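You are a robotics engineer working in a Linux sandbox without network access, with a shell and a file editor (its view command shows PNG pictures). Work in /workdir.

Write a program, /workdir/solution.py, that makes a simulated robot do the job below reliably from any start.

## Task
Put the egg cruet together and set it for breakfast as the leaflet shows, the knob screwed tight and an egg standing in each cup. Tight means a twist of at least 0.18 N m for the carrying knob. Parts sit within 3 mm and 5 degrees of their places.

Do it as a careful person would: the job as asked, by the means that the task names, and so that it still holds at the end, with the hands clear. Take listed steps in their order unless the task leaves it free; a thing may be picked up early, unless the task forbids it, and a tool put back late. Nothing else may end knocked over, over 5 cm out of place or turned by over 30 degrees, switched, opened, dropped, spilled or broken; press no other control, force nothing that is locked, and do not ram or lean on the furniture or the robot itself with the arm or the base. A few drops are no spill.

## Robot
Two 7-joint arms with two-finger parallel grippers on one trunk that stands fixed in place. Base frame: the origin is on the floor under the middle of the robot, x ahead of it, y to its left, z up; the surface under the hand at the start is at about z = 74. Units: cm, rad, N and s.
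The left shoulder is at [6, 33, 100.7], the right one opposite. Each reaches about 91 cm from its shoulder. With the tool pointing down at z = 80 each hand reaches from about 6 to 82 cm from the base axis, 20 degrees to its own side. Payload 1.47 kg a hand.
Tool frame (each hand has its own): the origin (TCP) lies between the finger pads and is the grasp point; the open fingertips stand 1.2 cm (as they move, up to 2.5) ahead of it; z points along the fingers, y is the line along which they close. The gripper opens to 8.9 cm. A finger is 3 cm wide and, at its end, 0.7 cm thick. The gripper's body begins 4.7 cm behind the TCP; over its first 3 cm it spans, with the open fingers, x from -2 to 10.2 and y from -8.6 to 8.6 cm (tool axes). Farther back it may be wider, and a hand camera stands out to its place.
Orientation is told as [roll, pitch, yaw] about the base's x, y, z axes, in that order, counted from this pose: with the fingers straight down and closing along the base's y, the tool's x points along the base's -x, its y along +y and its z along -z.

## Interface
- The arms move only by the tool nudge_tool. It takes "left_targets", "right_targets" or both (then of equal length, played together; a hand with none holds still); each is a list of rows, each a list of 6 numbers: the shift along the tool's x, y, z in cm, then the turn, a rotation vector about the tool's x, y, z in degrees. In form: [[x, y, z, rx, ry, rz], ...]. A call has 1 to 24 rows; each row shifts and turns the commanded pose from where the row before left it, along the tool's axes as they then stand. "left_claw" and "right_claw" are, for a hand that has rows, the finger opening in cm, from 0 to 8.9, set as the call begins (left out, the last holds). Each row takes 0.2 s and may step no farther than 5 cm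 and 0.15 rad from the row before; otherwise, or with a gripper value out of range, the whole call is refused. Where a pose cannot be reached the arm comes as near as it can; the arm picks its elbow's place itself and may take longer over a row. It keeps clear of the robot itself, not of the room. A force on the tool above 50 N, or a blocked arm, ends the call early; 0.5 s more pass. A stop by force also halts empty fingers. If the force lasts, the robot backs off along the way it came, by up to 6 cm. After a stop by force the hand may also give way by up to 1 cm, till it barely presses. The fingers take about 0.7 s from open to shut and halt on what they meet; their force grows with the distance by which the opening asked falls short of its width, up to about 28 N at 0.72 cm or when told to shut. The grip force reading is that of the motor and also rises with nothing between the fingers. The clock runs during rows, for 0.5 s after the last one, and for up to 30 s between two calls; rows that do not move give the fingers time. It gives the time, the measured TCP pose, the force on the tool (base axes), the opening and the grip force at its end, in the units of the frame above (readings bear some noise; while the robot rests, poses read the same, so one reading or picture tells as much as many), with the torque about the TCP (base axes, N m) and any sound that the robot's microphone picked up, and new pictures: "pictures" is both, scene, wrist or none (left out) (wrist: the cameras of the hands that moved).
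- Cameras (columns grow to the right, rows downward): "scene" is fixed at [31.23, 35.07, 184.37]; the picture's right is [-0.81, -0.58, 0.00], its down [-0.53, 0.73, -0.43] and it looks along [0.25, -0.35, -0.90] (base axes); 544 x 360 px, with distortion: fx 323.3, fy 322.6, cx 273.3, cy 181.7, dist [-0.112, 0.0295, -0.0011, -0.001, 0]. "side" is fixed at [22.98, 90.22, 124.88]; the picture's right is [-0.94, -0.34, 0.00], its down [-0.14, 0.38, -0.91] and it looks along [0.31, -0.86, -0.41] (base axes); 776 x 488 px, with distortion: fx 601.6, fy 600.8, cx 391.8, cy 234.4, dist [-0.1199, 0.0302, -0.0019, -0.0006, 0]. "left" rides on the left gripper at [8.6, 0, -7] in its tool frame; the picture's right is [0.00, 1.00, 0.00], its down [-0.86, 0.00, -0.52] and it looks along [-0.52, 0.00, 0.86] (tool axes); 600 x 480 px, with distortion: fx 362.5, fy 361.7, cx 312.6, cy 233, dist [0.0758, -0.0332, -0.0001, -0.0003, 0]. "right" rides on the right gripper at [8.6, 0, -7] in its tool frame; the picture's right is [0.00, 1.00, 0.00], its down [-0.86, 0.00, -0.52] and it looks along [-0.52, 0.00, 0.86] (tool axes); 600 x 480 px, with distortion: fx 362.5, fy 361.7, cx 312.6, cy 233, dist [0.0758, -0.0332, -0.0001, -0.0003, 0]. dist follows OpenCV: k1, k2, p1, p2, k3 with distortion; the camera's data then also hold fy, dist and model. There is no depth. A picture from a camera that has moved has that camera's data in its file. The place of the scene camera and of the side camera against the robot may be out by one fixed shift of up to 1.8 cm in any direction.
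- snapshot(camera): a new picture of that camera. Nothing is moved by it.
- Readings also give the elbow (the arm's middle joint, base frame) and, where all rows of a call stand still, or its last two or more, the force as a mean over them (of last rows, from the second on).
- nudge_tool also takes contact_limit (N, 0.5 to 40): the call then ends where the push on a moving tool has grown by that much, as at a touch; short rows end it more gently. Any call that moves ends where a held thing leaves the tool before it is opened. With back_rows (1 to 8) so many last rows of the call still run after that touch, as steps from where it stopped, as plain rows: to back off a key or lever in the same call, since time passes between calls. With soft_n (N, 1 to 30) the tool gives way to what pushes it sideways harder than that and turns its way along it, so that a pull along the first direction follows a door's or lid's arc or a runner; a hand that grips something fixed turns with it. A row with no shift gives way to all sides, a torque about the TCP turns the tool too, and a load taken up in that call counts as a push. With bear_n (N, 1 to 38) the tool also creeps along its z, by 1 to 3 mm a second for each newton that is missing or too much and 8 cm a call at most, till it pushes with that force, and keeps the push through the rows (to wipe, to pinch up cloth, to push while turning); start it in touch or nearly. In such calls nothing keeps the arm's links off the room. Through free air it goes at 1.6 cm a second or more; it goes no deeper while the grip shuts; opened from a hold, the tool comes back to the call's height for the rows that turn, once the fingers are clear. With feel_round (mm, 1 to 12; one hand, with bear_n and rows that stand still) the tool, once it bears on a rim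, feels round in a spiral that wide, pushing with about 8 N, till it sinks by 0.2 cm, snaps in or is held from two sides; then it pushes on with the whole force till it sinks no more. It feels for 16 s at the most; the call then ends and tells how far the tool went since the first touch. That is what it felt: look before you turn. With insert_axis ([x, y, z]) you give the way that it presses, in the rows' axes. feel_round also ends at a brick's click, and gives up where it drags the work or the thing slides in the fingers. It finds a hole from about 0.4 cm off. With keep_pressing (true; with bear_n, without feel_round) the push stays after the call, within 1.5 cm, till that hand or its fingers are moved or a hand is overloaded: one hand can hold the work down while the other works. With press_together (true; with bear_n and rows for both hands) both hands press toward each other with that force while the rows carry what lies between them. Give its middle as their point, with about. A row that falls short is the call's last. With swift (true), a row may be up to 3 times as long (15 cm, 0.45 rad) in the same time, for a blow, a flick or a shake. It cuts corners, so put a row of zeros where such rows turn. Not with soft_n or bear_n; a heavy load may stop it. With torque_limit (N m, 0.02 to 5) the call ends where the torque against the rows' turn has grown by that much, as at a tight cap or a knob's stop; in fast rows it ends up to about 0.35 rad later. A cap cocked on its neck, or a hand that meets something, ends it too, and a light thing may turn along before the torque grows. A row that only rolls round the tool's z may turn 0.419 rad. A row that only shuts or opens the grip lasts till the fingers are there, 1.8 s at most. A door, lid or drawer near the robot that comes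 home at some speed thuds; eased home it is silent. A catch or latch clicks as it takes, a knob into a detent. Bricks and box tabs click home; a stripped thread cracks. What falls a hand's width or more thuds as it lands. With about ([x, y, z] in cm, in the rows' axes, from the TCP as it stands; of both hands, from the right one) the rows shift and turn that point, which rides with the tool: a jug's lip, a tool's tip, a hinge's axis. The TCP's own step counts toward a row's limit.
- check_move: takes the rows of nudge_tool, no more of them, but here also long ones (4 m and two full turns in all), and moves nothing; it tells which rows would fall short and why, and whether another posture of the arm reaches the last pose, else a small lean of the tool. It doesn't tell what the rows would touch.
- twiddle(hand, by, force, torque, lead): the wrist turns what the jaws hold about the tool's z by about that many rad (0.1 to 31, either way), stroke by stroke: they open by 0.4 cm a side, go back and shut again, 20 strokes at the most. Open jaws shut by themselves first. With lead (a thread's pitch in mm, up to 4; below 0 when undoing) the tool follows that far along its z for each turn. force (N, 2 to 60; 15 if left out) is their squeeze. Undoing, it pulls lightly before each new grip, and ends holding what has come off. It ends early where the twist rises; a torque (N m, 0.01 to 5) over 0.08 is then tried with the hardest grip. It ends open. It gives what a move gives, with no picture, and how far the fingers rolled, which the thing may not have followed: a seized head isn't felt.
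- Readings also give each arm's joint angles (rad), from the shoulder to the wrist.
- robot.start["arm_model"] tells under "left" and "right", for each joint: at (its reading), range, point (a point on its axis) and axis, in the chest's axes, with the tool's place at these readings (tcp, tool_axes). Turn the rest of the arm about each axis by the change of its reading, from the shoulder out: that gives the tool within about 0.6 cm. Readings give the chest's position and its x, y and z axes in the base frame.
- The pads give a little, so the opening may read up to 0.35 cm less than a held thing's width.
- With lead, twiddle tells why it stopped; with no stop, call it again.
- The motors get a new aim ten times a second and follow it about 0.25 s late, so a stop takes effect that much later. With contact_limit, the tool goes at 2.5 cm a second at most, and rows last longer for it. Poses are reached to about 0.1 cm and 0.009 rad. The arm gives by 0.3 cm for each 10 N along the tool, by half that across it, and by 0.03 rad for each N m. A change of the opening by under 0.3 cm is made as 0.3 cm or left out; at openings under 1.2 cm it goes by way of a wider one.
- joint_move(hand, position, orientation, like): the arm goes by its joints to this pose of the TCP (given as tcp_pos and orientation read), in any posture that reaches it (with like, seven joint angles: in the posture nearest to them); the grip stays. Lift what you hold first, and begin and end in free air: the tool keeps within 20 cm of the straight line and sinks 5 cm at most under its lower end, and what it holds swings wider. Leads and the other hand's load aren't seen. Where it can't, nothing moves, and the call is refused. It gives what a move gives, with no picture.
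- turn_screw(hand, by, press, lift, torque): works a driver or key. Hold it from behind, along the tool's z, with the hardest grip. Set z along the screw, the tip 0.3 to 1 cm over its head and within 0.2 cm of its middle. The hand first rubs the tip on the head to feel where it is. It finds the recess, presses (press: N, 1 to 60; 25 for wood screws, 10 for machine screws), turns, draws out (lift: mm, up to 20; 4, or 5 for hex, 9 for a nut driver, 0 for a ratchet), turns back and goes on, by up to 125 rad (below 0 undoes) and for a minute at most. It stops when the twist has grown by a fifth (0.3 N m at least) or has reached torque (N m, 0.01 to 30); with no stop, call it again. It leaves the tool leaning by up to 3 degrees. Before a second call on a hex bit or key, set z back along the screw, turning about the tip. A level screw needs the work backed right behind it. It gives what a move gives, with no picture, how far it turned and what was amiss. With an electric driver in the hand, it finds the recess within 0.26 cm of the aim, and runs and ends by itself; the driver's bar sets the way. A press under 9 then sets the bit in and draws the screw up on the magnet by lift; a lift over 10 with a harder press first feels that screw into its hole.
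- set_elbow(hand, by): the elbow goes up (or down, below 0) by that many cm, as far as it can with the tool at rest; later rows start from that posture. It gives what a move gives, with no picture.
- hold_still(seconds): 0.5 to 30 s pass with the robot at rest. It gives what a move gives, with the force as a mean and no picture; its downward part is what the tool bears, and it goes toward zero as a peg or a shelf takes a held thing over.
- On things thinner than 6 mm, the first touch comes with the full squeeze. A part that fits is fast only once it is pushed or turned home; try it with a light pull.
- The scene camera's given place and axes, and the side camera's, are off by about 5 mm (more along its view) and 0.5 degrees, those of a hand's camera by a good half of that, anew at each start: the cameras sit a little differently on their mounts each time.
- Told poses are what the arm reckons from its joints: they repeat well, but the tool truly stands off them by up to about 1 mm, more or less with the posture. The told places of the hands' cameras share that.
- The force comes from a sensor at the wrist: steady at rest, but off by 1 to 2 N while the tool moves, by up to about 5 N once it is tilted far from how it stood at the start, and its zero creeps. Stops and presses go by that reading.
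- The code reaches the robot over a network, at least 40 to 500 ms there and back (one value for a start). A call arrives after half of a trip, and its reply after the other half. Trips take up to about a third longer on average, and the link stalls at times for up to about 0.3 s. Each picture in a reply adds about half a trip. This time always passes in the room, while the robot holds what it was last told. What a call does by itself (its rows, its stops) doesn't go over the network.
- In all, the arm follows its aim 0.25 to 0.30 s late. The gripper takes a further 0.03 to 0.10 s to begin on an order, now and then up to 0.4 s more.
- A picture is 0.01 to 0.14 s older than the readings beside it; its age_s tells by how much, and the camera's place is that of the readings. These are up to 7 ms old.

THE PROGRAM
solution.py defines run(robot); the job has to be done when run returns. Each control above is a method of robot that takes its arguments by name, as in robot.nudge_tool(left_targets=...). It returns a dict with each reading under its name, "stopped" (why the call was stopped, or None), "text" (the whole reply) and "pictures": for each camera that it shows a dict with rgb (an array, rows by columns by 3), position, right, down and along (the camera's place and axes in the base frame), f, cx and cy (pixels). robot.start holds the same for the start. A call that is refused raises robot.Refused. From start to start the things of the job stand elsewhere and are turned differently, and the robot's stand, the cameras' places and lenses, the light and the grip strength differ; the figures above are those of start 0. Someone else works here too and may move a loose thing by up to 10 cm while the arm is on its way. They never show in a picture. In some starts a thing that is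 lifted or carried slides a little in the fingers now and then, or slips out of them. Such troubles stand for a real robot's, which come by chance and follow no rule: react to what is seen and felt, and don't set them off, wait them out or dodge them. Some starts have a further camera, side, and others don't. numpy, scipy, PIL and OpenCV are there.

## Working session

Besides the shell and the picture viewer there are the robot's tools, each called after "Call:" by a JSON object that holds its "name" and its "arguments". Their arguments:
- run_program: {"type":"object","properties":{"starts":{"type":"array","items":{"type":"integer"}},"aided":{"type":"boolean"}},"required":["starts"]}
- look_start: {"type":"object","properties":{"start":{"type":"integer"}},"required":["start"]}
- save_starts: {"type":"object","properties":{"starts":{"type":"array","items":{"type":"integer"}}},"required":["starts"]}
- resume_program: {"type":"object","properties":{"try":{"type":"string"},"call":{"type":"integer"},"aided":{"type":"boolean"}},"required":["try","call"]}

Start 0 reads:
clock: 0.0
left_tcp_pos: [44.45, 12.62, 106.03]
left_orientation: [0.0, 0.0, 0.0]
left_force: [0.0, 0.0, 0.0]
left_ft_torque: [0.0, 0.0, 0.0]
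left_gripper_width: 8.88
left_grip_force: 0.1
left_joint angles: [0.717, -0.154, -0.211, 1.936, -0.033, 1.356, -2.627]
left_elbow: [7.22, 33.41, 130.39]
right_tcp_pos: [41.91, -19.52, 103.28]
right_orientation: [0.0, -0.002, 0.004]
right_force: [0.0, 0.0, 0.0]
right_ft_torque: [0.0, 0.0, 0.0]
right_gripper_width: 8.88
right_grip_force: 0.0
right_joint angles: [1.405, -0.532, -0.841, 2.161, -0.398, 1.372, -2.424]
right_elbow: [7.9, -45.4, 127.7]
chest position: [0.0, 0.01, 100.68]
chest axes: [[1.0, 0.0004, 0.0], [-0.0004, 1.0, 0.0], [0.0, 0.0, 1.0]]
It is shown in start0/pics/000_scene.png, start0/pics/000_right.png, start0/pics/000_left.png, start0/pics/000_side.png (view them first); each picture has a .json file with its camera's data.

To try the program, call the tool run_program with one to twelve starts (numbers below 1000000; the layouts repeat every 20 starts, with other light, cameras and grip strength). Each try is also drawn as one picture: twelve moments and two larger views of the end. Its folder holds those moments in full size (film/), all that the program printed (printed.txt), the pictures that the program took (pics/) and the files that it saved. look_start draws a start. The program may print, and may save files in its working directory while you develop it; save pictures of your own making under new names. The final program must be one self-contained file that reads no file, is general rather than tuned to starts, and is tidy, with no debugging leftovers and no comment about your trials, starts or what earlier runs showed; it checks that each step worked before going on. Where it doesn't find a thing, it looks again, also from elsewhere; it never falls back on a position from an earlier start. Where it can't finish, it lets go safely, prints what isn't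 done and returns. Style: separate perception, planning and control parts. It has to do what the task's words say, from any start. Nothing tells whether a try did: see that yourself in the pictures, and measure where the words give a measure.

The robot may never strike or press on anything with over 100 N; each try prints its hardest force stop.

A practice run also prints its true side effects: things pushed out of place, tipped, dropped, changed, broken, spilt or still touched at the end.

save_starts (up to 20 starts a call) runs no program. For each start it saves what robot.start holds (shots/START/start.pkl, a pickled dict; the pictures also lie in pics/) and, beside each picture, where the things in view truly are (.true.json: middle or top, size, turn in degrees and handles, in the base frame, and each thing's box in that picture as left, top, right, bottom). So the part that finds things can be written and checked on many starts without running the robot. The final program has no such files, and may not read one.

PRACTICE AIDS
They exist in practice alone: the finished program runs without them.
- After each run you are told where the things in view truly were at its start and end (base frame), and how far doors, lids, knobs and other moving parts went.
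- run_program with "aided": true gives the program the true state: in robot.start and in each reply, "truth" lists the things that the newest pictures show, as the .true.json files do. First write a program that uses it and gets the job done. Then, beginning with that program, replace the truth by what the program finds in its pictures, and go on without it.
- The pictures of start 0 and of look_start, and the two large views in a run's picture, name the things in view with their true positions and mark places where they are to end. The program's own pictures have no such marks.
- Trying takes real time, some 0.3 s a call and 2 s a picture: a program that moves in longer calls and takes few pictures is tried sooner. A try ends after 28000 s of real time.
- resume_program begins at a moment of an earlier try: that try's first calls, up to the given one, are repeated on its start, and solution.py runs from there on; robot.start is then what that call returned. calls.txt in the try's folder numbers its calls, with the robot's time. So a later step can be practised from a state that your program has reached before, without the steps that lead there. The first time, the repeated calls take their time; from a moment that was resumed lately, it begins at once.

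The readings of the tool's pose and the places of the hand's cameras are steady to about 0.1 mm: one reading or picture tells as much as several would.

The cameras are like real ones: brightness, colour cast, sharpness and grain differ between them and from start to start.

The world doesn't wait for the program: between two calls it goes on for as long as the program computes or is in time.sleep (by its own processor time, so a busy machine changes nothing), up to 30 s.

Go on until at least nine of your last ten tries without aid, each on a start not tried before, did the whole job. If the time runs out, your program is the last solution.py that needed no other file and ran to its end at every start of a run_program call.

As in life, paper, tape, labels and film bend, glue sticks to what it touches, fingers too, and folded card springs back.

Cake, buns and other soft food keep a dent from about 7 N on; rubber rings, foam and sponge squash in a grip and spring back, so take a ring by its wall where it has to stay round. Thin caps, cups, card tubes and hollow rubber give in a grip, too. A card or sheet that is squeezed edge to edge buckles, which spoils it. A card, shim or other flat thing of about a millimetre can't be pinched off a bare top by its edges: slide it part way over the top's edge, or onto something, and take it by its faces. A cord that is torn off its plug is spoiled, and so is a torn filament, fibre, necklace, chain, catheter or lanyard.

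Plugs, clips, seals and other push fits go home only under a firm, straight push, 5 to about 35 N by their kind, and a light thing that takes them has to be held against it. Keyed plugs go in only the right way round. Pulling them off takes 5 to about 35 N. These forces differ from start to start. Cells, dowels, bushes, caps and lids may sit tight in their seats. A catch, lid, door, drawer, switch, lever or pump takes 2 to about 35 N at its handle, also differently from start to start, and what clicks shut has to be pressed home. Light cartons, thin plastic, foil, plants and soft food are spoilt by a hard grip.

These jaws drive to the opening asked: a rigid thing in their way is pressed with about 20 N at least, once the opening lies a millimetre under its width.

```bash
cd /workdir; ls -laR . | head -50; cat start0/pics/*.json; nproc; python3 --version; python3 -c "import cv2, scipy, numpy; print(cv2.__version__, scipy.__version__, numpy.__version__)"
```

```text
.:
total 16
drwxr-xr-x  4 agent agent 4096 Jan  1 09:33 .
drwxr-xr-x 22 root  root  4096 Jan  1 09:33 ..
drwxr-xr-x  2 agent agent 4096 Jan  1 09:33 pics
drwxr-xr-x  3 agent agent 4096 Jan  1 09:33 start0

./pics:
total 8
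drwxr-xr-x 2 agent agent 4096 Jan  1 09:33 .
drwxr-xr-x 4 agent agent 4096 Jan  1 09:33 ..

./start0:
total 12
drwxr-xr-x 3 agent agent 4096 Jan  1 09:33 .
drwxr-xr-x 4 agent agent 4096 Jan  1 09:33 ..
drwxr-xr-x 2 agent agent 4096 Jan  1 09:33 pics

./start0/pics:
total 1428
drwxr-xr-x 2 agent agent   4096 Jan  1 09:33 .
drwxr-xr-x 3 agent agent   4096 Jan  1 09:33 ..
-rw-r--r-- 1 agent agent    271 Jan  1  1970 000_left.json
-rw-r--r-- 1 agent agent 354351 Jan  1  1970 000_left.png
-rw-r--r-- 1 agent agent    274 Jan  1  1970 000_right.json
-rw-r--r-- 1 agent agent 323255 Jan  1  1970 000_right.png
-rw-r--r-- 1 agent agent    271 Jan  1  1970 000_scene.json
-rw-r--r-- 1 agent agent 296275 Jan  1  1970 000_scene.png
-rw-r--r-- 1 agent agent    276 Jan  1  1970 000_side.json
-rw-r--r-- 1 agent agent 458511 Jan  1  1970 000_side.png
{"position": [35.92, 12.51, 113.05], "right": [-0.0004, 1.0, -0.0002], "down": [0.8551, 0.0004, 0.5185], "along": [0.5185, 0.0, -0.8551], "f": 362.5, "cx": 312.6, "cy": 233.0, "fy": 361.7, "dist": [0.0758, -0.0332, -0.0001, -0.0003, 0], "model": "radial", "age_s": 0.064}{"position": [33.27, -19.55, 110.26], "right": [-0.0039, 1.0, -0.0013], "down": [0.8548, 0.0041, 0.5191], "along": [0.5191, 0.001, -0.8548], "f": 362.5, "cx": 312.6, "cy": 233.0, "fy": 361.7, "dist": [0.0758, -0.0332, -0.0001, -0.0003, 0], "model": "radial", "age_s": 0.079}{"position": [31.23, 35.07, 184.37], "right": [-0.8132, -0.582, 0.0], "down": [-0.5255, 0.7343, -0.4296], "along": [0.25, -0.3494, -0.903], "f": 323.3, "cx": 273.3, "cy": 181.7, "fy": 322.6, "dist": [-0.112, 0.0295, -0.0011, -0.001, 0], "model": "radial", "age_s": 0.063}{"position": [22.98, 90.22, 124.88], "right": [-0.9422, -0.335, 0.0], "down": [-0.1367, 0.3846, -0.9129], "along": [0.3058, -0.8602, -0.4081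], "f": 601.6, "cx": 391.8, "cy": 234.4, "fy": 600.8, "dist": [-0.1199, 0.0302, -0.0019, -0.0006, 0], "model": "radial", "age_s": 0.082}2
Python 3.13.15
4.12.0 1.16.1 2.3.5
```

View /workdir/start0/pics/000_scene.png

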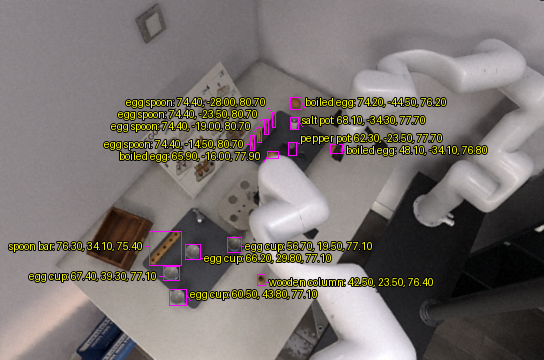

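View /workdir/start0/pics/000_right.png

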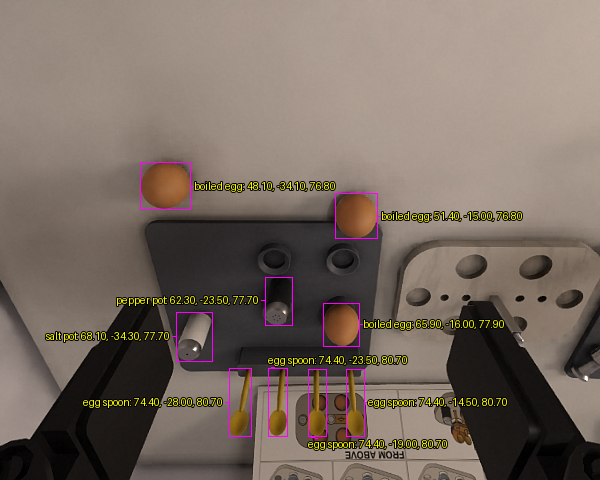

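View /workdir/start0/pics/000_left.png

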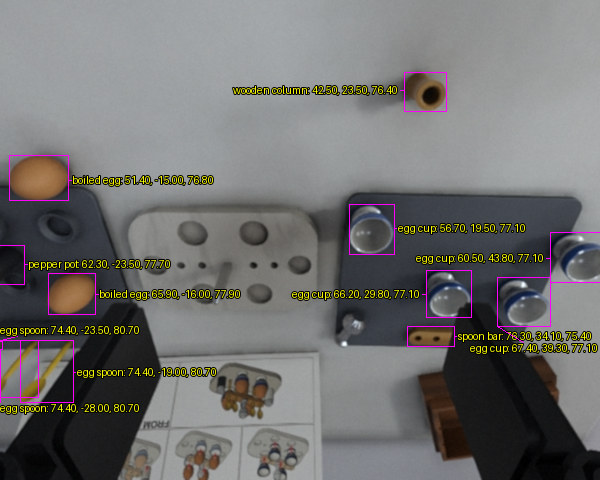

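View /workdir/start0/pics/000_side.png

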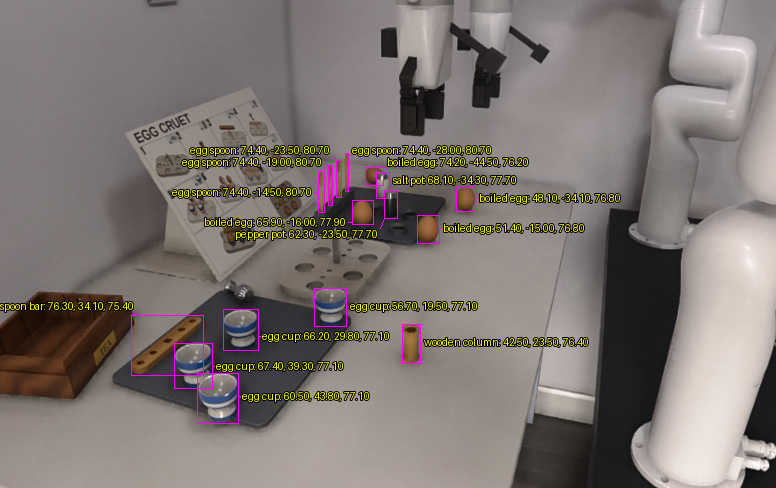

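Call:
{"name": "save_starts", "arguments": {"starts": [0,1,2,3,4,5,6,7,8,9,10,11,12,13,14,15,16,17,18,19]}}

```text
shots/0: start.pkl, pics/000_scene.true.json, pics/000_right.true.json, pics/000_left.true.json, pics/000_side.true.json
shots/1: start.pkl, pics/000_scene.true.json, pics/000_right.true.json, pics/000_left.true.json, pics/000_side.true.json
shots/2: start.pkl, pics/000_scene.true.json, pics/000_right.true.json, pics/000_left.true.json, pics/000_side.true.json
shots/3: start.pkl, pics/000_scene.true.json, pics/000_right.true.json, pics/000_left.true.json, pics/000_side.true.json
shots/4: start.pkl, pics/000_scene.true.json, pics/000_right.true.json, pics/000_left.true.json, pics/000_side.true.json
shots/5: start.pkl, pics/000_scene.true.json, pics/000_right.true.json, pics/000_left.true.json, pics/000_side.true.json
shots/6: start.pkl, pics/000_scene.true.json, pics/000_right.true.json, pics/000_left.true.json, pics/000_side.true.json
shots/7: start.pkl, pics/000_scene.true.json, pics/000_right.true.json, pics/000_left.true.json, pics/000_side.true.json
shots/8: start.pkl, pics/000_scene.true.json, pics/000_right.true.json, pics/000_left.true.json, pics/000_side.true.json
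shots/9: start.pkl, pics/000_scene.true.json, pics/000_right.true.json, pics/000_left.true.json, pics/000_side.true.json
shots/10: start.pkl, pics/000_scene.true.json, pics/000_right.true.json, pics/000_left.true.json, pics/000_side.true.json
shots/11: start.pkl, pics/000_scene.true.json, pics/000_right.true.json, pics/000_left.true.json, pics/000_side.true.json
shots/12: start.pkl, pics/000_scene.true.json, pics/000_right.true.json, pics/000_left.true.json, pics/000_side.true.json
shots/13: start.pkl, pics/000_scene.true.json, pics/000_right.true.json, pics/000_left.true.json, pics/000_side.true.json
shots/14: start.pkl, pics/000_scene.true.json, pics/000_right.true.json, pics/000_left.true.json, pics/000_side.true.json
shots/15: start.pkl, pics/000_scene.true.json, pics/000_right.true.json, pics/000_left.true.json, pics/000_side.true.json
shots/16: start.pkl, pics/000_scene.true.json, pics/000_right.true.json, pics/000_left.true.json, pics/000_side.true.json
shots/17: start.pkl, pics/000_scene.true.json, pics/000_right.true.json, pics/000_left.true.json, pics/000_side.true.json
shots/18: start.pkl, pics/000_scene.true.json, pics/000_right.true.json, pics/000_left.true.json, pics/000_side.true.json
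shots/19: start.pkl, pics/000_scene.true.json, pics/000_right.true.json, pics/000_left.true.json, pics/000_side.true.json
```

```bash
cd /workdir; ls -R shots/0 shots/1; for c in scene right left side; do cat shots/0/pics/000_$c.true.json; echo; done; python3 -c "
import pickle
d=pickle.load(open('shots/0/start.pkl','rb'))
for k,v in d.items():
    if k=='pictures':
        for c,p in v.items(): print(c,{kk:(vv if kk!='rgb' else vv.shape) for kk,vv in p.items()})
    else: print(k,repr(v))
"
```

```text
shots/0:
pics
start.pkl

shots/0/pics:
000_left.json
000_left.png
000_left.true.json
000_right.json
000_right.png
000_right.true.json
000_scene.json
000_scene.png
000_scene.true.json
000_side.json
000_side.png
000_side.true.json

shots/1:
pics
start.pkl

shots/1/pics:
000_left.json
000_left.png
000_left.true.json
000_right.json
000_right.png
000_right.true.json
000_scene.json
000_scene.png
000_scene.true.json
000_side.json
000_side.png
000_side.true.json
{"time_s": 0.0, "things": [{"name": "wooden column", "centre": [42.5, 23.5, 76.4], "size": [2.4, 2.4, 4.9], "yaw": 20.0, "tilt": 0, "foot_top_z": [74.0, 78.9], "box": [257, 274, 265, 285]}, {"name": "spoon bar", "centre": [76.3, 34.1, 75.4], "size": [14.2, 2.6, 1.0], "yaw": -91.0, "tilt": 0, "foot_top_z": [74.9, 75.9], "box": [149, 231, 181, 265]}, {"name": "egg cup", "centre": [60.5, 43.8, 77.1], "size": [4.9, 4.9, 4.4], "yaw": 67.0, "tilt": 0, "foot_top_z": [74.9, 79.4], "box": [169, 289, 186, 305]}, {"name": "boiled egg", "centre": [51.4, -15.0, 76.8], "size": [4.3, 4.3, 5.7], "yaw": 69.0, "tilt": 0, "foot_top_z": [74.0, 79.7]}, {"name": "egg cup", "centre": [66.2, 29.8, 77.1], "size": [4.9, 4.9, 4.4], "yaw": 142.0, "tilt": 0, "foot_top_z": [74.9, 79.3], "box": [185, 244, 200, 259]}, {"name": "boiled egg", "centre":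 [48.1, -34.1, 76.8], "size": [4.3, 4.3, 5.7], "yaw": 81.0, "tilt": 0, "foot_top_z": [74.0, 79.7], "box": [330, 144, 342, 153]}, {"name": "egg cup", "centre": [67.4, 39.3, 77.1], "size": [4.9, 4.9, 4.4], "yaw": -91.0, "tilt": 0, "foot_top_z": [74.9, 79.3], "box": [163, 266, 179, 280]}, {"name": "boiled egg", "centre": [65.9, -16.0, 77.9], "size": [4.3, 4.3, 5.7], "yaw": -90.0, "tilt": 0, "foot_top_z": [75.1, 80.7], "box": [267, 151, 278, 158]}, {"name": "egg cup", "centre": [56.7, 19.5, 77.1], "size": [4.9, 4.9, 4.4], "yaw": 77.0, "tilt": 0, "foot_top_z": [74.9, 79.3], "box": [227, 237, 241, 252]}, {"name": "boiled egg", "centre": [74.2, -44.5, 76.2], "size": [4.3, 4.3, 5.7], "yaw": 63.0, "tilt": 89, "foot_top_z": [73.1, 79.3], "box": [290, 97, 301, 109]}, {"name": "egg spoon", "centre": [74.4, -14.5, 80.7], "size": [2.1, 0.7, 11.7], "yaw": -90.0, "tilt": 0, "foot_top_z": [74.9, 86.6], "box": [250, 135, 254, 150]}, {"name": "egg spoon", "centre": [74.4, -19.0, 80.7], "size": [2.1, 0.7, 11.7], "yaw": -90.0, "tilt": 0, "foot_top_z": [74.9, 86.6], "box": [257, 127, 261, 142]}, {"name": "egg spoon", "centre": [74.4, -23.5, 80.7], "size": [2.1, 0.7, 11.7], "yaw": -90.0, "tilt": 0, "foot_top_z": [74.9, 86.6], "box": [264, 119, 268, 134]}, {"name": "egg spoon", "centre": [74.4, -28.0, 80.7], "size": [2.1, 0.7, 11.7], "yaw": -90.0, "tilt": 0, "foot_top_z": [74.9, 86.6], "box": [272, 112, 275, 127]}, {"name": "salt pot", "centre": [68.1, -34.3, 77.7], "size": [2.9, 2.9, 5.6], "yaw": -20.0, "tilt": 0, "foot_top_z": [74.9, 80.5], "box": [290, 117, 298, 129]}, {"name": "pepper pot", "centre": [62.3, -23.5, 77.7], "size": [2.9, 2.9, 5.6], "yaw": 13.0, "tilt": 0, "foot_top_z": [74.9, 80.5], "box": [288, 142, 296, 155]}]}
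{"time_s": 0.0, "things": [{"name": "wooden column", "centre": [42.5, 23.5, 76.4], "size": [2.4, 2.4, 4.9], "yaw": 20.0, "tilt": 0, "foot_top_z": [74.0, 78.9]}, {"name": "spoon bar", "centre": [76.3, 34.1, 75.4], "size": [14.2, 2.6, 1.0], "yaw": -91.0, "tilt": 0, "foot_top_z": [74.9, 75.9]}, {"name": "egg cup", "centre": [60.5, 43.8, 77.1], "size": [4.9, 4.9, 4.4], "yaw": 67.0, "tilt": 0, "foot_top_z": [74.9, 79.4]}, {"name": "boiled egg", "centre": [51.4, -15.0, 76.8], "size": [4.3, 4.3, 5.7], "yaw": 69.0, "tilt": 0, "foot_top_z": [74.0, 79.7], "box": [335, 193, 377, 238]}, {"name": "egg cup", "centre": [66.2, 29.8, 77.1], "size": [4.9, 4.9, 4.4], "yaw": 142.0, "tilt": 0, "foot_top_z": [74.9, 79.3]}, {"name": "boiled egg", "centre": [48.1, -34.1, 76.8], "size": [4.3, 4.3, 5.7], "yaw": 81.0, "tilt": 0, "foot_top_z": [74.0, 79.7], "box": [140, 162, 190, 209]}, {"name": "egg cup", "centre": [67.4, 39.3, 77.1], "size": [4.9, 4.9, 4.4], "yaw": -91.0, "tilt": 0, "foot_top_z": [74.9, 79.3]}, {"name": "boiled egg", "centre": [65.9, -16.0, 77.9], "size": [4.3, 4.3, 5.7], "yaw": -90.0, "tilt": 0, "foot_top_z": [75.1, 80.7], "box": [323, 303, 359, 346]}, {"name": "egg cup", "centre": [56.7, 19.5, 77.1], "size": [4.9, 4.9, 4.4], "yaw": 77.0, "tilt": 0, "foot_top_z": [74.9, 79.3]}, {"name": "boiled egg", "centre": [74.2, -44.5, 76.2], "size": [4.3, 4.3, 5.7], "yaw": 63.0, "tilt": 89, "foot_top_z": [73.1, 79.3]}, {"name": "egg spoon", "centre": [74.4, -14.5, 80.7], "size": [2.1, 0.7, 11.7], "yaw": -90.0, "tilt": 0, "foot_top_z": [74.9, 86.6], "box": [346, 369, 364, 436]}, {"name": "egg spoon", "centre": [74.4, -19.0, 80.7], "size": [2.1, 0.7, 11.7], "yaw": -90.0, "tilt": 0, "foot_top_z": [74.9, 86.6], "box": [308, 369, 326, 436]}, {"name": "egg spoon", "centre": [74.4, -23.5, 80.7],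 "size": [2.1, 0.7, 11.7], "yaw": -90.0, "tilt": 0, "foot_top_z": [74.9, 86.6], "box": [268, 368, 287, 436]}, {"name": "egg spoon", "centre": [74.4, -28.0, 80.7], "size": [2.1, 0.7, 11.7], "yaw": -90.0, "tilt": 0, "foot_top_z": [74.9, 86.6], "box": [229, 368, 251, 436]}, {"name": "salt pot", "centre": [68.1, -34.3, 77.7], "size": [2.9, 2.9, 5.6], "yaw": -20.0, "tilt": 0, "foot_top_z": [74.9, 80.5], "box": [176, 312, 212, 361]}, {"name": "pepper pot", "centre": [62.3, -23.5, 77.7], "size": [2.9, 2.9, 5.6], "yaw": 13.0, "tilt": 0, "foot_top_z": [74.9, 80.5], "box": [265, 277, 292, 325]}]}
{"time_s": 0.0, "things": [{"name": "wooden column", "centre": [42.5, 23.5, 76.4], "size": [2.4, 2.4, 4.9], "yaw": 20.0, "tilt": 0, "foot_top_z": [74.0, 78.9], "box": [404, 72, 446, 111]}, {"name": "spoon bar", "centre": [76.3, 34.1, 75.4], "size": [14.2, 2.6, 1.0], "yaw": -91.0, "tilt": 0, "foot_top_z": [74.9, 75.9], "box": [407, 326, 454, 346]}, {"name": "egg cup", "centre": [60.5, 43.8, 77.1], "size": [4.9, 4.9, 4.4], "yaw": 67.0, "tilt": 0, "foot_top_z": [74.9, 79.4], "box": [550, 232, 613, 282]}, {"name": "boiled egg", "centre": [51.4, -15.0, 76.8], "size": [4.3, 4.3, 5.7], "yaw": 69.0, "tilt": 0, "foot_top_z": [74.0, 79.7], "box": [9, 155, 68, 200]}, {"name": "egg cup", "centre": [66.2, 29.8, 77.1], "size": [4.9, 4.9, 4.4], "yaw": 142.0, "tilt": 0, "foot_top_z": [74.9, 79.3], "box": [426, 270, 471, 317]}, {"name": "boiled egg", "centre": [48.1, -34.1, 76.8], "size": [4.3, 4.3, 5.7], "yaw": 81.0, "tilt": 0, "foot_top_z": [74.0, 79.7]}, {"name": "egg cup", "centre": [67.4, 39.3, 77.1], "size": [4.9, 4.9, 4.4], "yaw": -91.0, "tilt": 0, "foot_top_z": [74.9, 79.3], "box": [497, 277, 550, 326]}, {"name": "boiled egg", "centre": [65.9, -16.0, 77.9], "size": [4.3, 4.3, 5.7], "yaw": -90.0, "tilt":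 0, "foot_top_z": [75.1, 80.7], "box": [48, 273, 95, 314]}, {"name": "egg cup", "centre": [56.7, 19.5, 77.1], "size": [4.9, 4.9, 4.4], "yaw": 77.0, "tilt": 0, "foot_top_z": [74.9, 79.3], "box": [349, 204, 394, 254]}, {"name": "boiled egg", "centre": [74.2, -44.5, 76.2], "size": [4.3, 4.3, 5.7], "yaw": 63.0, "tilt": 89, "foot_top_z": [73.1, 79.3]}, {"name": "egg spoon", "centre": [74.4, -14.5, 80.7], "size": [2.1, 0.7, 11.7], "yaw": -90.0, "tilt": 0, "foot_top_z": [74.9, 86.6]}, {"name": "egg spoon", "centre": [74.4, -19.0, 80.7], "size": [2.1, 0.7, 11.7], "yaw": -90.0, "tilt": 0, "foot_top_z": [74.9, 86.6], "box": [20, 340, 73, 402]}, {"name": "egg spoon", "centre": [74.4, -23.5, 80.7], "size": [2.1, 0.7, 11.7], "yaw": -90.0, "tilt": 0, "foot_top_z": [74.9, 86.6], "box": [-4, 340, 38, 397]}, {"name": "egg spoon", "centre": [74.4, -28.0, 80.7], "size": [2.1, 0.7, 11.7], "yaw": -90.0, "tilt": 0, "foot_top_z": [74.9, 86.6], "box": [-3, 341, 2, 349]}, {"name": "salt pot", "centre": [68.1, -34.3, 77.7], "size": [2.9, 2.9, 5.6], "yaw": -20.0, "tilt": 0, "foot_top_z": [74.9, 80.5]}, {"name": "pepper pot", "centre": [62.3, -23.5, 77.7], "size": [2.9, 2.9, 5.6], "yaw": 13.0, "tilt": 0, "foot_top_z": [74.9, 80.5], "box": [-2, 245, 24, 284]}]}
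{"time_s": 0.0, "things": [{"name": "wooden column", "centre": [42.5, 23.5, 76.4], "size": [2.4, 2.4, 4.9], "yaw": 20.0, "tilt": 0, "foot_top_z": [74.0, 78.9], "box": [402, 324, 420, 363]}, {"name": "spoon bar", "centre": [76.3, 34.1, 75.4], "size": [14.2, 2.6, 1.0], "yaw": -91.0, "tilt": 0, "foot_top_z": [74.9, 75.9], "box": [131, 315, 203, 375]}, {"name": "egg cup", "centre": [60.5, 43.8, 77.1], "size": [4.9, 4.9, 4.4], "yaw": 67.0, "tilt": 0, "foot_top_z": [74.9, 79.4], "box": [197, 373, 238, 423]}, {"name": "boiled egg", "centre": [51.4, -15.0, 76.8], "size": [4.3, 4.3, 5.7], "yaw": 69.0, "tilt": 0, "foot_top_z": [74.0, 79.7], "box": [417, 215, 439, 243]}, {"name": "egg cup", "centre": [66.2, 29.8, 77.1], "size": [4.9, 4.9, 4.4], "yaw": 142.0, "tilt": 0, "foot_top_z": [74.9, 79.3], "box": [223, 309, 258, 350]}, {"name": "boiled egg", "centre": [48.1, -34.1, 76.8], "size": [4.3, 4.3, 5.7], "yaw": 81.0, "tilt": 0, "foot_top_z": [74.0, 79.7], "box": [456, 187, 475, 211]}, {"name": "egg cup", "centre": [67.4, 39.3, 77.1], "size": [4.9, 4.9, 4.4], "yaw": -91.0, "tilt": 0, "foot_top_z": [74.9, 79.3], "box": [174, 343, 212, 388]}, {"name": "boiled egg", "centre": [65.9, -16.0, 77.9], "size": [4.3, 4.3, 5.7], "yaw": -90.0, "tilt": 0, "foot_top_z": [75.1, 80.7], "box": [352, 200, 373, 224]}, {"name": "egg cup", "centre": [56.7, 19.5, 77.1], "size": [4.9, 4.9, 4.4], "yaw": 77.0, "tilt": 0, "foot_top_z": [74.9, 79.3], "box": [314, 288, 346, 326]}, {"name": "boiled egg", "centre": [74.2, -44.5, 76.2], "size": [4.3, 4.3, 5.7], "yaw": 63.0, "tilt": 89, "foot_top_z": [73.1, 79.3], "box": [365, 167, 383, 185]}, {"name": "egg spoon", "centre": [74.4, -14.5, 80.7], "size": [2.1, 0.7, 11.7], "yaw": -90.0, "tilt": 0, "foot_top_z": [74.9, 86.6], "box": [318, 171, 324, 212]}, {"name": "egg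 spoon", "centre": [74.4, -19.0, 80.7], "size": [2.1, 0.7, 11.7], "yaw": -90.0, "tilt": 0, "foot_top_z": [74.9, 86.6], "box": [328, 165, 332, 205]}, {"name": "egg spoon", "centre": [74.4, -23.5, 80.7], "size": [2.1, 0.7, 11.7], "yaw": -90.0, "tilt": 0, "foot_top_z": [74.9, 86.6], "box": [336, 160, 341, 197]}, {"name": "egg spoon", "centre": [74.4, -28.0, 80.7], "size": [2.1, 0.7, 11.7], "yaw": -90.0, "tilt": 0, "foot_top_z": [74.9, 86.6], "box": [345, 153, 348, 191]}, {"name": "salt pot", "centre": [68.1, -34.3, 77.7], "size": [2.9, 2.9, 5.6], "yaw": -20.0, "tilt": 0, "foot_top_z": [74.9, 80.5], "box": [376, 172, 389, 198]}, {"name": "pepper pot", "centre": [62.3, -23.5, 77.7], "size": [2.9, 2.9, 5.6], "yaw": 13.0, "tilt": 0, "foot_top_z": [74.9, 80.5], "box": [384, 190, 397, 218]}]}
stopped None
text 'clock: 0.0\nleft_tcp_pos: [44.45, 12.62, 106.03]\nleft_orientation: [0.0, 0.0, 0.0]\nleft_force: [0.0, 0.0, 0.0]\nleft_ft_torque: [0.0, 0.0, 0.0]\nleft_gripper_width: 8.88\nleft_grip_force: 0.1\nleft_joint angles: [0.717, -0.154, -0.211, 1.936, -0.033, 1.356, -2.627]\nleft_elbow: [7.22, 33.41, 130.39]\nright_tcp_pos: [41.91, -19.52, 103.28]\nright_orientation: [0.0, -0.002, 0.004]\nright_force: [0.0, 0.0, 0.0]\nright_ft_torque: [0.0, 0.0, 0.0]\nright_gripper_width: 8.88\nright_grip_force: 0.0\nright_joint angles: [1.405, -0.532, -0.841, 2.161, -0.398, 1.372, -2.424]\nright_elbow: [7.9, -45.4, 127.7]\nchest position: [0.0, 0.01, 100.68]\nchest axes: [[1.0, 0.0004, 0.0], [-0.0004, 1.0, 0.0], [0.0, 0.0, 1.0]]'
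clock 0.0
left_tcp_pos [44.45, 12.62, 106.03]
left_orientation [0.0, 0.0, 0.0]
left_force [0.0, 0.0, 0.0]
left_ft_torque [0.0, 0.0, 0.0]
left_gripper_width 8.88
left_grip_force 0.1
left_joint angles [0.717, -0.154, -0.211, 1.936, -0.033, 1.356, -2.627]
left_elbow [7.22, 33.41, 130.39]
right_tcp_pos [41.91, -19.52, 103.28]
right_orientation [0.0, -0.002, 0.004]
right_force [0.0, 0.0, 0.0]
right_ft_torque [0.0, 0.0, 0.0]
right_gripper_width 8.88
right_grip_force 0.0
right_joint angles [1.405, -0.532, -0.841, 2.161, -0.398, 1.372, -2.424]
right_elbow [7.9, -45.4, 127.7]
chest position [0.0, 0.01, 100.68]
chest axes [[1.0, 0.0004, 0.0], [-0.0004, 1.0, 0.0], [0.0, 0.0, 1.0]]
scene {'position': array([ 31.23,  35.07, 184.37]), 'right': array([-0.8132, -0.582 ,  0.    ]), 'down': array([-0.5255,  0.7343, -0.4296]), 'along': array([ 0.25  , -0.3494, -0.903 ]), 'f': 323.3, 'cx': 273.3, 'cy': 181.7, 'fy': 322.6, 'dist': array([-0.112 ,  0.0295, -0.0011, -0.001 ,  0.    ]), 'model': 'radial', 'age_s': 0.063, 'rgb': (360, 544, 3)}
right {'position': array([ 33.27, -19.55, 110.26]), 'right': array([-0.0039,  1.    , -0.0013]), 'down': array([0.8548, 0.0041, 0.5191]), 'along': array([ 0.5191,  0.001 , -0.8548]), 'f': 362.5, 'cx': 312.6, 'cy': 233.0, 'fy': 361.7, 'dist': array([ 0.0758, -0.0332, -0.0001, -0.0003,  0.    ]), 'model': 'radial', 'age_s': 0.079, 'rgb': (480, 600, 3)}
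left {'position': array([ 35.92,  12.51, 113.05]), 'right': array([-4.e-04,  1.e+00, -2.e-04]), 'down': array([8.551e-01, 4.000e-04, 5.185e-01]), 'along': array([ 0.5185,  0.    , -0.8551]), 'f': 362.5, 'cx': 312.6, 'cy': 233.0, 'fy': 361.7, 'dist': array([ 0.0758, -0.0332, -0.0001, -0.0003,  0.    ]), 'model': 'radial', 'age_s': 0.064, 'rgb': (480, 600, 3)}
side {'position': array([ 22.98,  90.22, 124.88]), 'right': array([-0.9422, -0.335 ,  0.    ]), 'down': array([-0.1367,  0.3846, -0.9129]), 'along': array([ 0.3058, -0.8602, -0.4081]), 'f': 601.6, 'cx': 391.8, 'cy': 234.4, 'fy': 600.8, 'dist': array([-0.1199,  0.0302, -0.0019, -0.0006,  0.    ]), 'model': 'radial', 'age_s': 0.082, 'rgb': (488, 776, 3)}
arm_model {'left': {'at': [0.71768, -0.15324, -0.21136, 1.9354, -0.03351, 1.35595, -2.62655], 'range': [[-3.05433, 3.05433], [-2.02458, 2.05949], [-3.05433, 3.05433], [-0.05236, 3.15905], [-3.05433, 3.05433], [-1.65806, 3.10669], [-3.05433, 3.05433]], 'point': [[6.0, 33.0, 0.0], [6.0, 33.0, 0.0], [2.63, 35.94, 28.96], [7.18, 33.43, 29.74], [37.85, 16.34, 30.01], [37.85, 16.34, 30.01], [44.46, 12.59, 20.31]], 'axis': [[0.0, 0.0, -1.0], [0.6576, 0.7533, 0.0], [0.115, -0.1004, -0.9883], [0.4869, 0.8729, -0.032], [-0.8499, 0.4819, 0.213], [0.4934, 0.8698, 0.0008], [-0.0006, -0.0005, 1.0]], 'slides': [False, False, False, False, False, False, False], 'tcp': [44.47, 12.6, 5.33], 'tool_axes': [[-1.0, 0.0009, -0.0006], [0.0009, 1.0, 0.0005], [0.0006, 0.0005, -1.0]]}, 'right': {'at': [1.40499, -0.53302, -0.84177, 2.16072, -0.39794, 1.37131, -2.42339], 'range': [[-3.05433, 3.05433], [-2.02458, 2.05949], [-3.05433, 3.05433], [-0.05236, 3.15905], [-3.05433, 3.05433], [-1.65806, 3.10669], [-3.05433, 3.05433]], 'point': [[6.0, -33.0, 0.0], [6.0, -33.0, 0.0], [3.54, -47.68, 25.24], [7.9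, -45.36, 27.01], [36.17, -24.53, 27.24], [36.17, -24.53, 27.24], [41.89, -19.52, 17.55]], 'axis': [[0.0, 0.0, 1.0], [-0.9863, 0.165, 0.0], [-0.0838, -0.5012, 0.8613], [-0.551, 0.7435, 0.379], [0.7366, 0.6467, -0.1978], [-0.6599, 0.7514, -0.001], [0.0009, -0.0005, -1.0]], 'slides': [False, False, False, False, False, False, False], 'tcp': [41.9, -19.53, 2.57], 'tool_axes': [[-1.0, -0.0026, -0.0009], [-0.0026, 1.0, -0.0005], [0.0009, -0.0005, -1.0]]}}
```

```bash
cd /workdir; mkdir -p dev tmp; cat > dev/mont.py <<'E'
import sys, pickle, numpy as np, cv2, os
def mont(ims, cols, out, labels=None):
    h=max(i.shape[0] for i in ims); w=max(i.shape[1] for i in ims)
    rows=(len(ims)+cols-1)//cols
    M=np.zeros((rows*h,cols*w,3),np.uint8)
    for k,i in enumerate(ims):
        i=i.copy()
        if i.ndim==2: i=np.dstack([i]*3)
        if labels: cv2.putText(i,str(labels[k]),(5,20),cv2.FONT_HERSHEY_SIMPLEX,0.6,(255,255,0),2)
        M[(k//cols)*h:(k//cols)*h+i.shape[0],(k%cols)*w:(k%cols)*w+i.shape[1]]=i
    cv2.imwrite(out,M[...,::-1])
def start(s): return pickle.load(open(f'/workdir/shots/{s}/start.pkl','rb'))
E
cd dev; python3 -c "
from mont import *
for c in ['scene','side','left','right']:
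    ims=[];L=[]
    for s in range(20):
        d=start(s)
        if c in d['pictures']: ims.append(d['pictures'][c]['rgb']);L.append(s)
    print(c,L,[i.shape for i in ims])
    for k in range(0,len(ims),6 if c!='side' else 4):
        n=6 if c!='side' else 4
        mont(ims[k:k+n],3 if c!='side' else 2,f'../tmp/m_{c}_{k//n}.png',L[k:k+n])
"; ls ../tmp
```

```text
scene [0, 1, 2, 3, 4, 5, 6, 7, 8, 9, 10, 11, 12, 13, 14, 15, 16, 17, 18, 19] [(360, 544, 3), (360, 544, 3), (360, 544, 3), (360, 544, 3), (360, 544, 3), (360, 544, 3), (360, 544, 3), (360, 544, 3), (360, 544, 3), (360, 544, 3), (360, 544, 3), (360, 544, 3), (360, 544, 3), (360, 544, 3), (360, 544, 3), (360, 544, 3), (360, 544, 3), (360, 544, 3), (360, 544, 3), (360, 544, 3)]
side [0, 1, 2, 3, 4, 5, 6, 7, 8, 9, 10, 11, 12, 13, 14, 15, 16, 17, 18, 19] [(488, 776, 3), (488, 776, 3), (488, 776, 3), (488, 776, 3), (488, 776, 3), (488, 776, 3), (488, 776, 3), (488, 776, 3), (488, 776, 3), (488, 776, 3), (488, 776, 3), (488, 776, 3), (488, 776, 3), (488, 776, 3), (488, 776, 3), (488, 776, 3), (488, 776, 3), (488, 776, 3), (488, 776, 3), (488, 776, 3)]
left [0, 1, 2, 3, 4, 5, 6, 7, 8, 9, 10, 11, 12, 13, 14, 15, 16, 17, 18, 19] [(480, 600, 3), (480, 600, 3), (480, 600, 3), (480, 600, 3), (480, 600, 3), (480, 600, 3), (480, 600, 3), (480, 600, 3), (480, 600, 3), (480, 600, 3), (480, 600, 3), (480, 600, 3), (480, 600, 3), (480, 600, 3), (480, 600, 3), (480, 600, 3), (480, 600, 3), (480, 600, 3), (480, 600, 3), (480, 600, 3)]
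right [0, 1, 2, 3, 4, 5, 6, 7, 8, 9, 10, 11, 12, 13, 14, 15, 16, 17, 18, 19] [(480, 600, 3), (480, 600, 3), (480, 600, 3), (480, 600, 3), (480, 600, 3), (480, 600, 3), (480, 600, 3), (480, 600, 3), (480, 600, 3), (480, 600, 3), (480, 600, 3), (480, 600, 3), (480, 600, 3), (480, 600, 3), (480, 600, 3), (480, 600, 3), (480, 600, 3), (480, 600, 3), (480, 600, 3), (480, 600, 3)]
m_left_0.png
m_left_1.png
m_left_2.png
m_left_3.png
m_right_0.png
m_right_1.png
m_right_2.png
m_right_3.png
m_scene_0.png
m_scene_1.png
m_scene_2.png
m_scene_3.png
m_side_0.png
m_side_1.png
m_side_2.png
m_side_3.png
m_side_4.png
```

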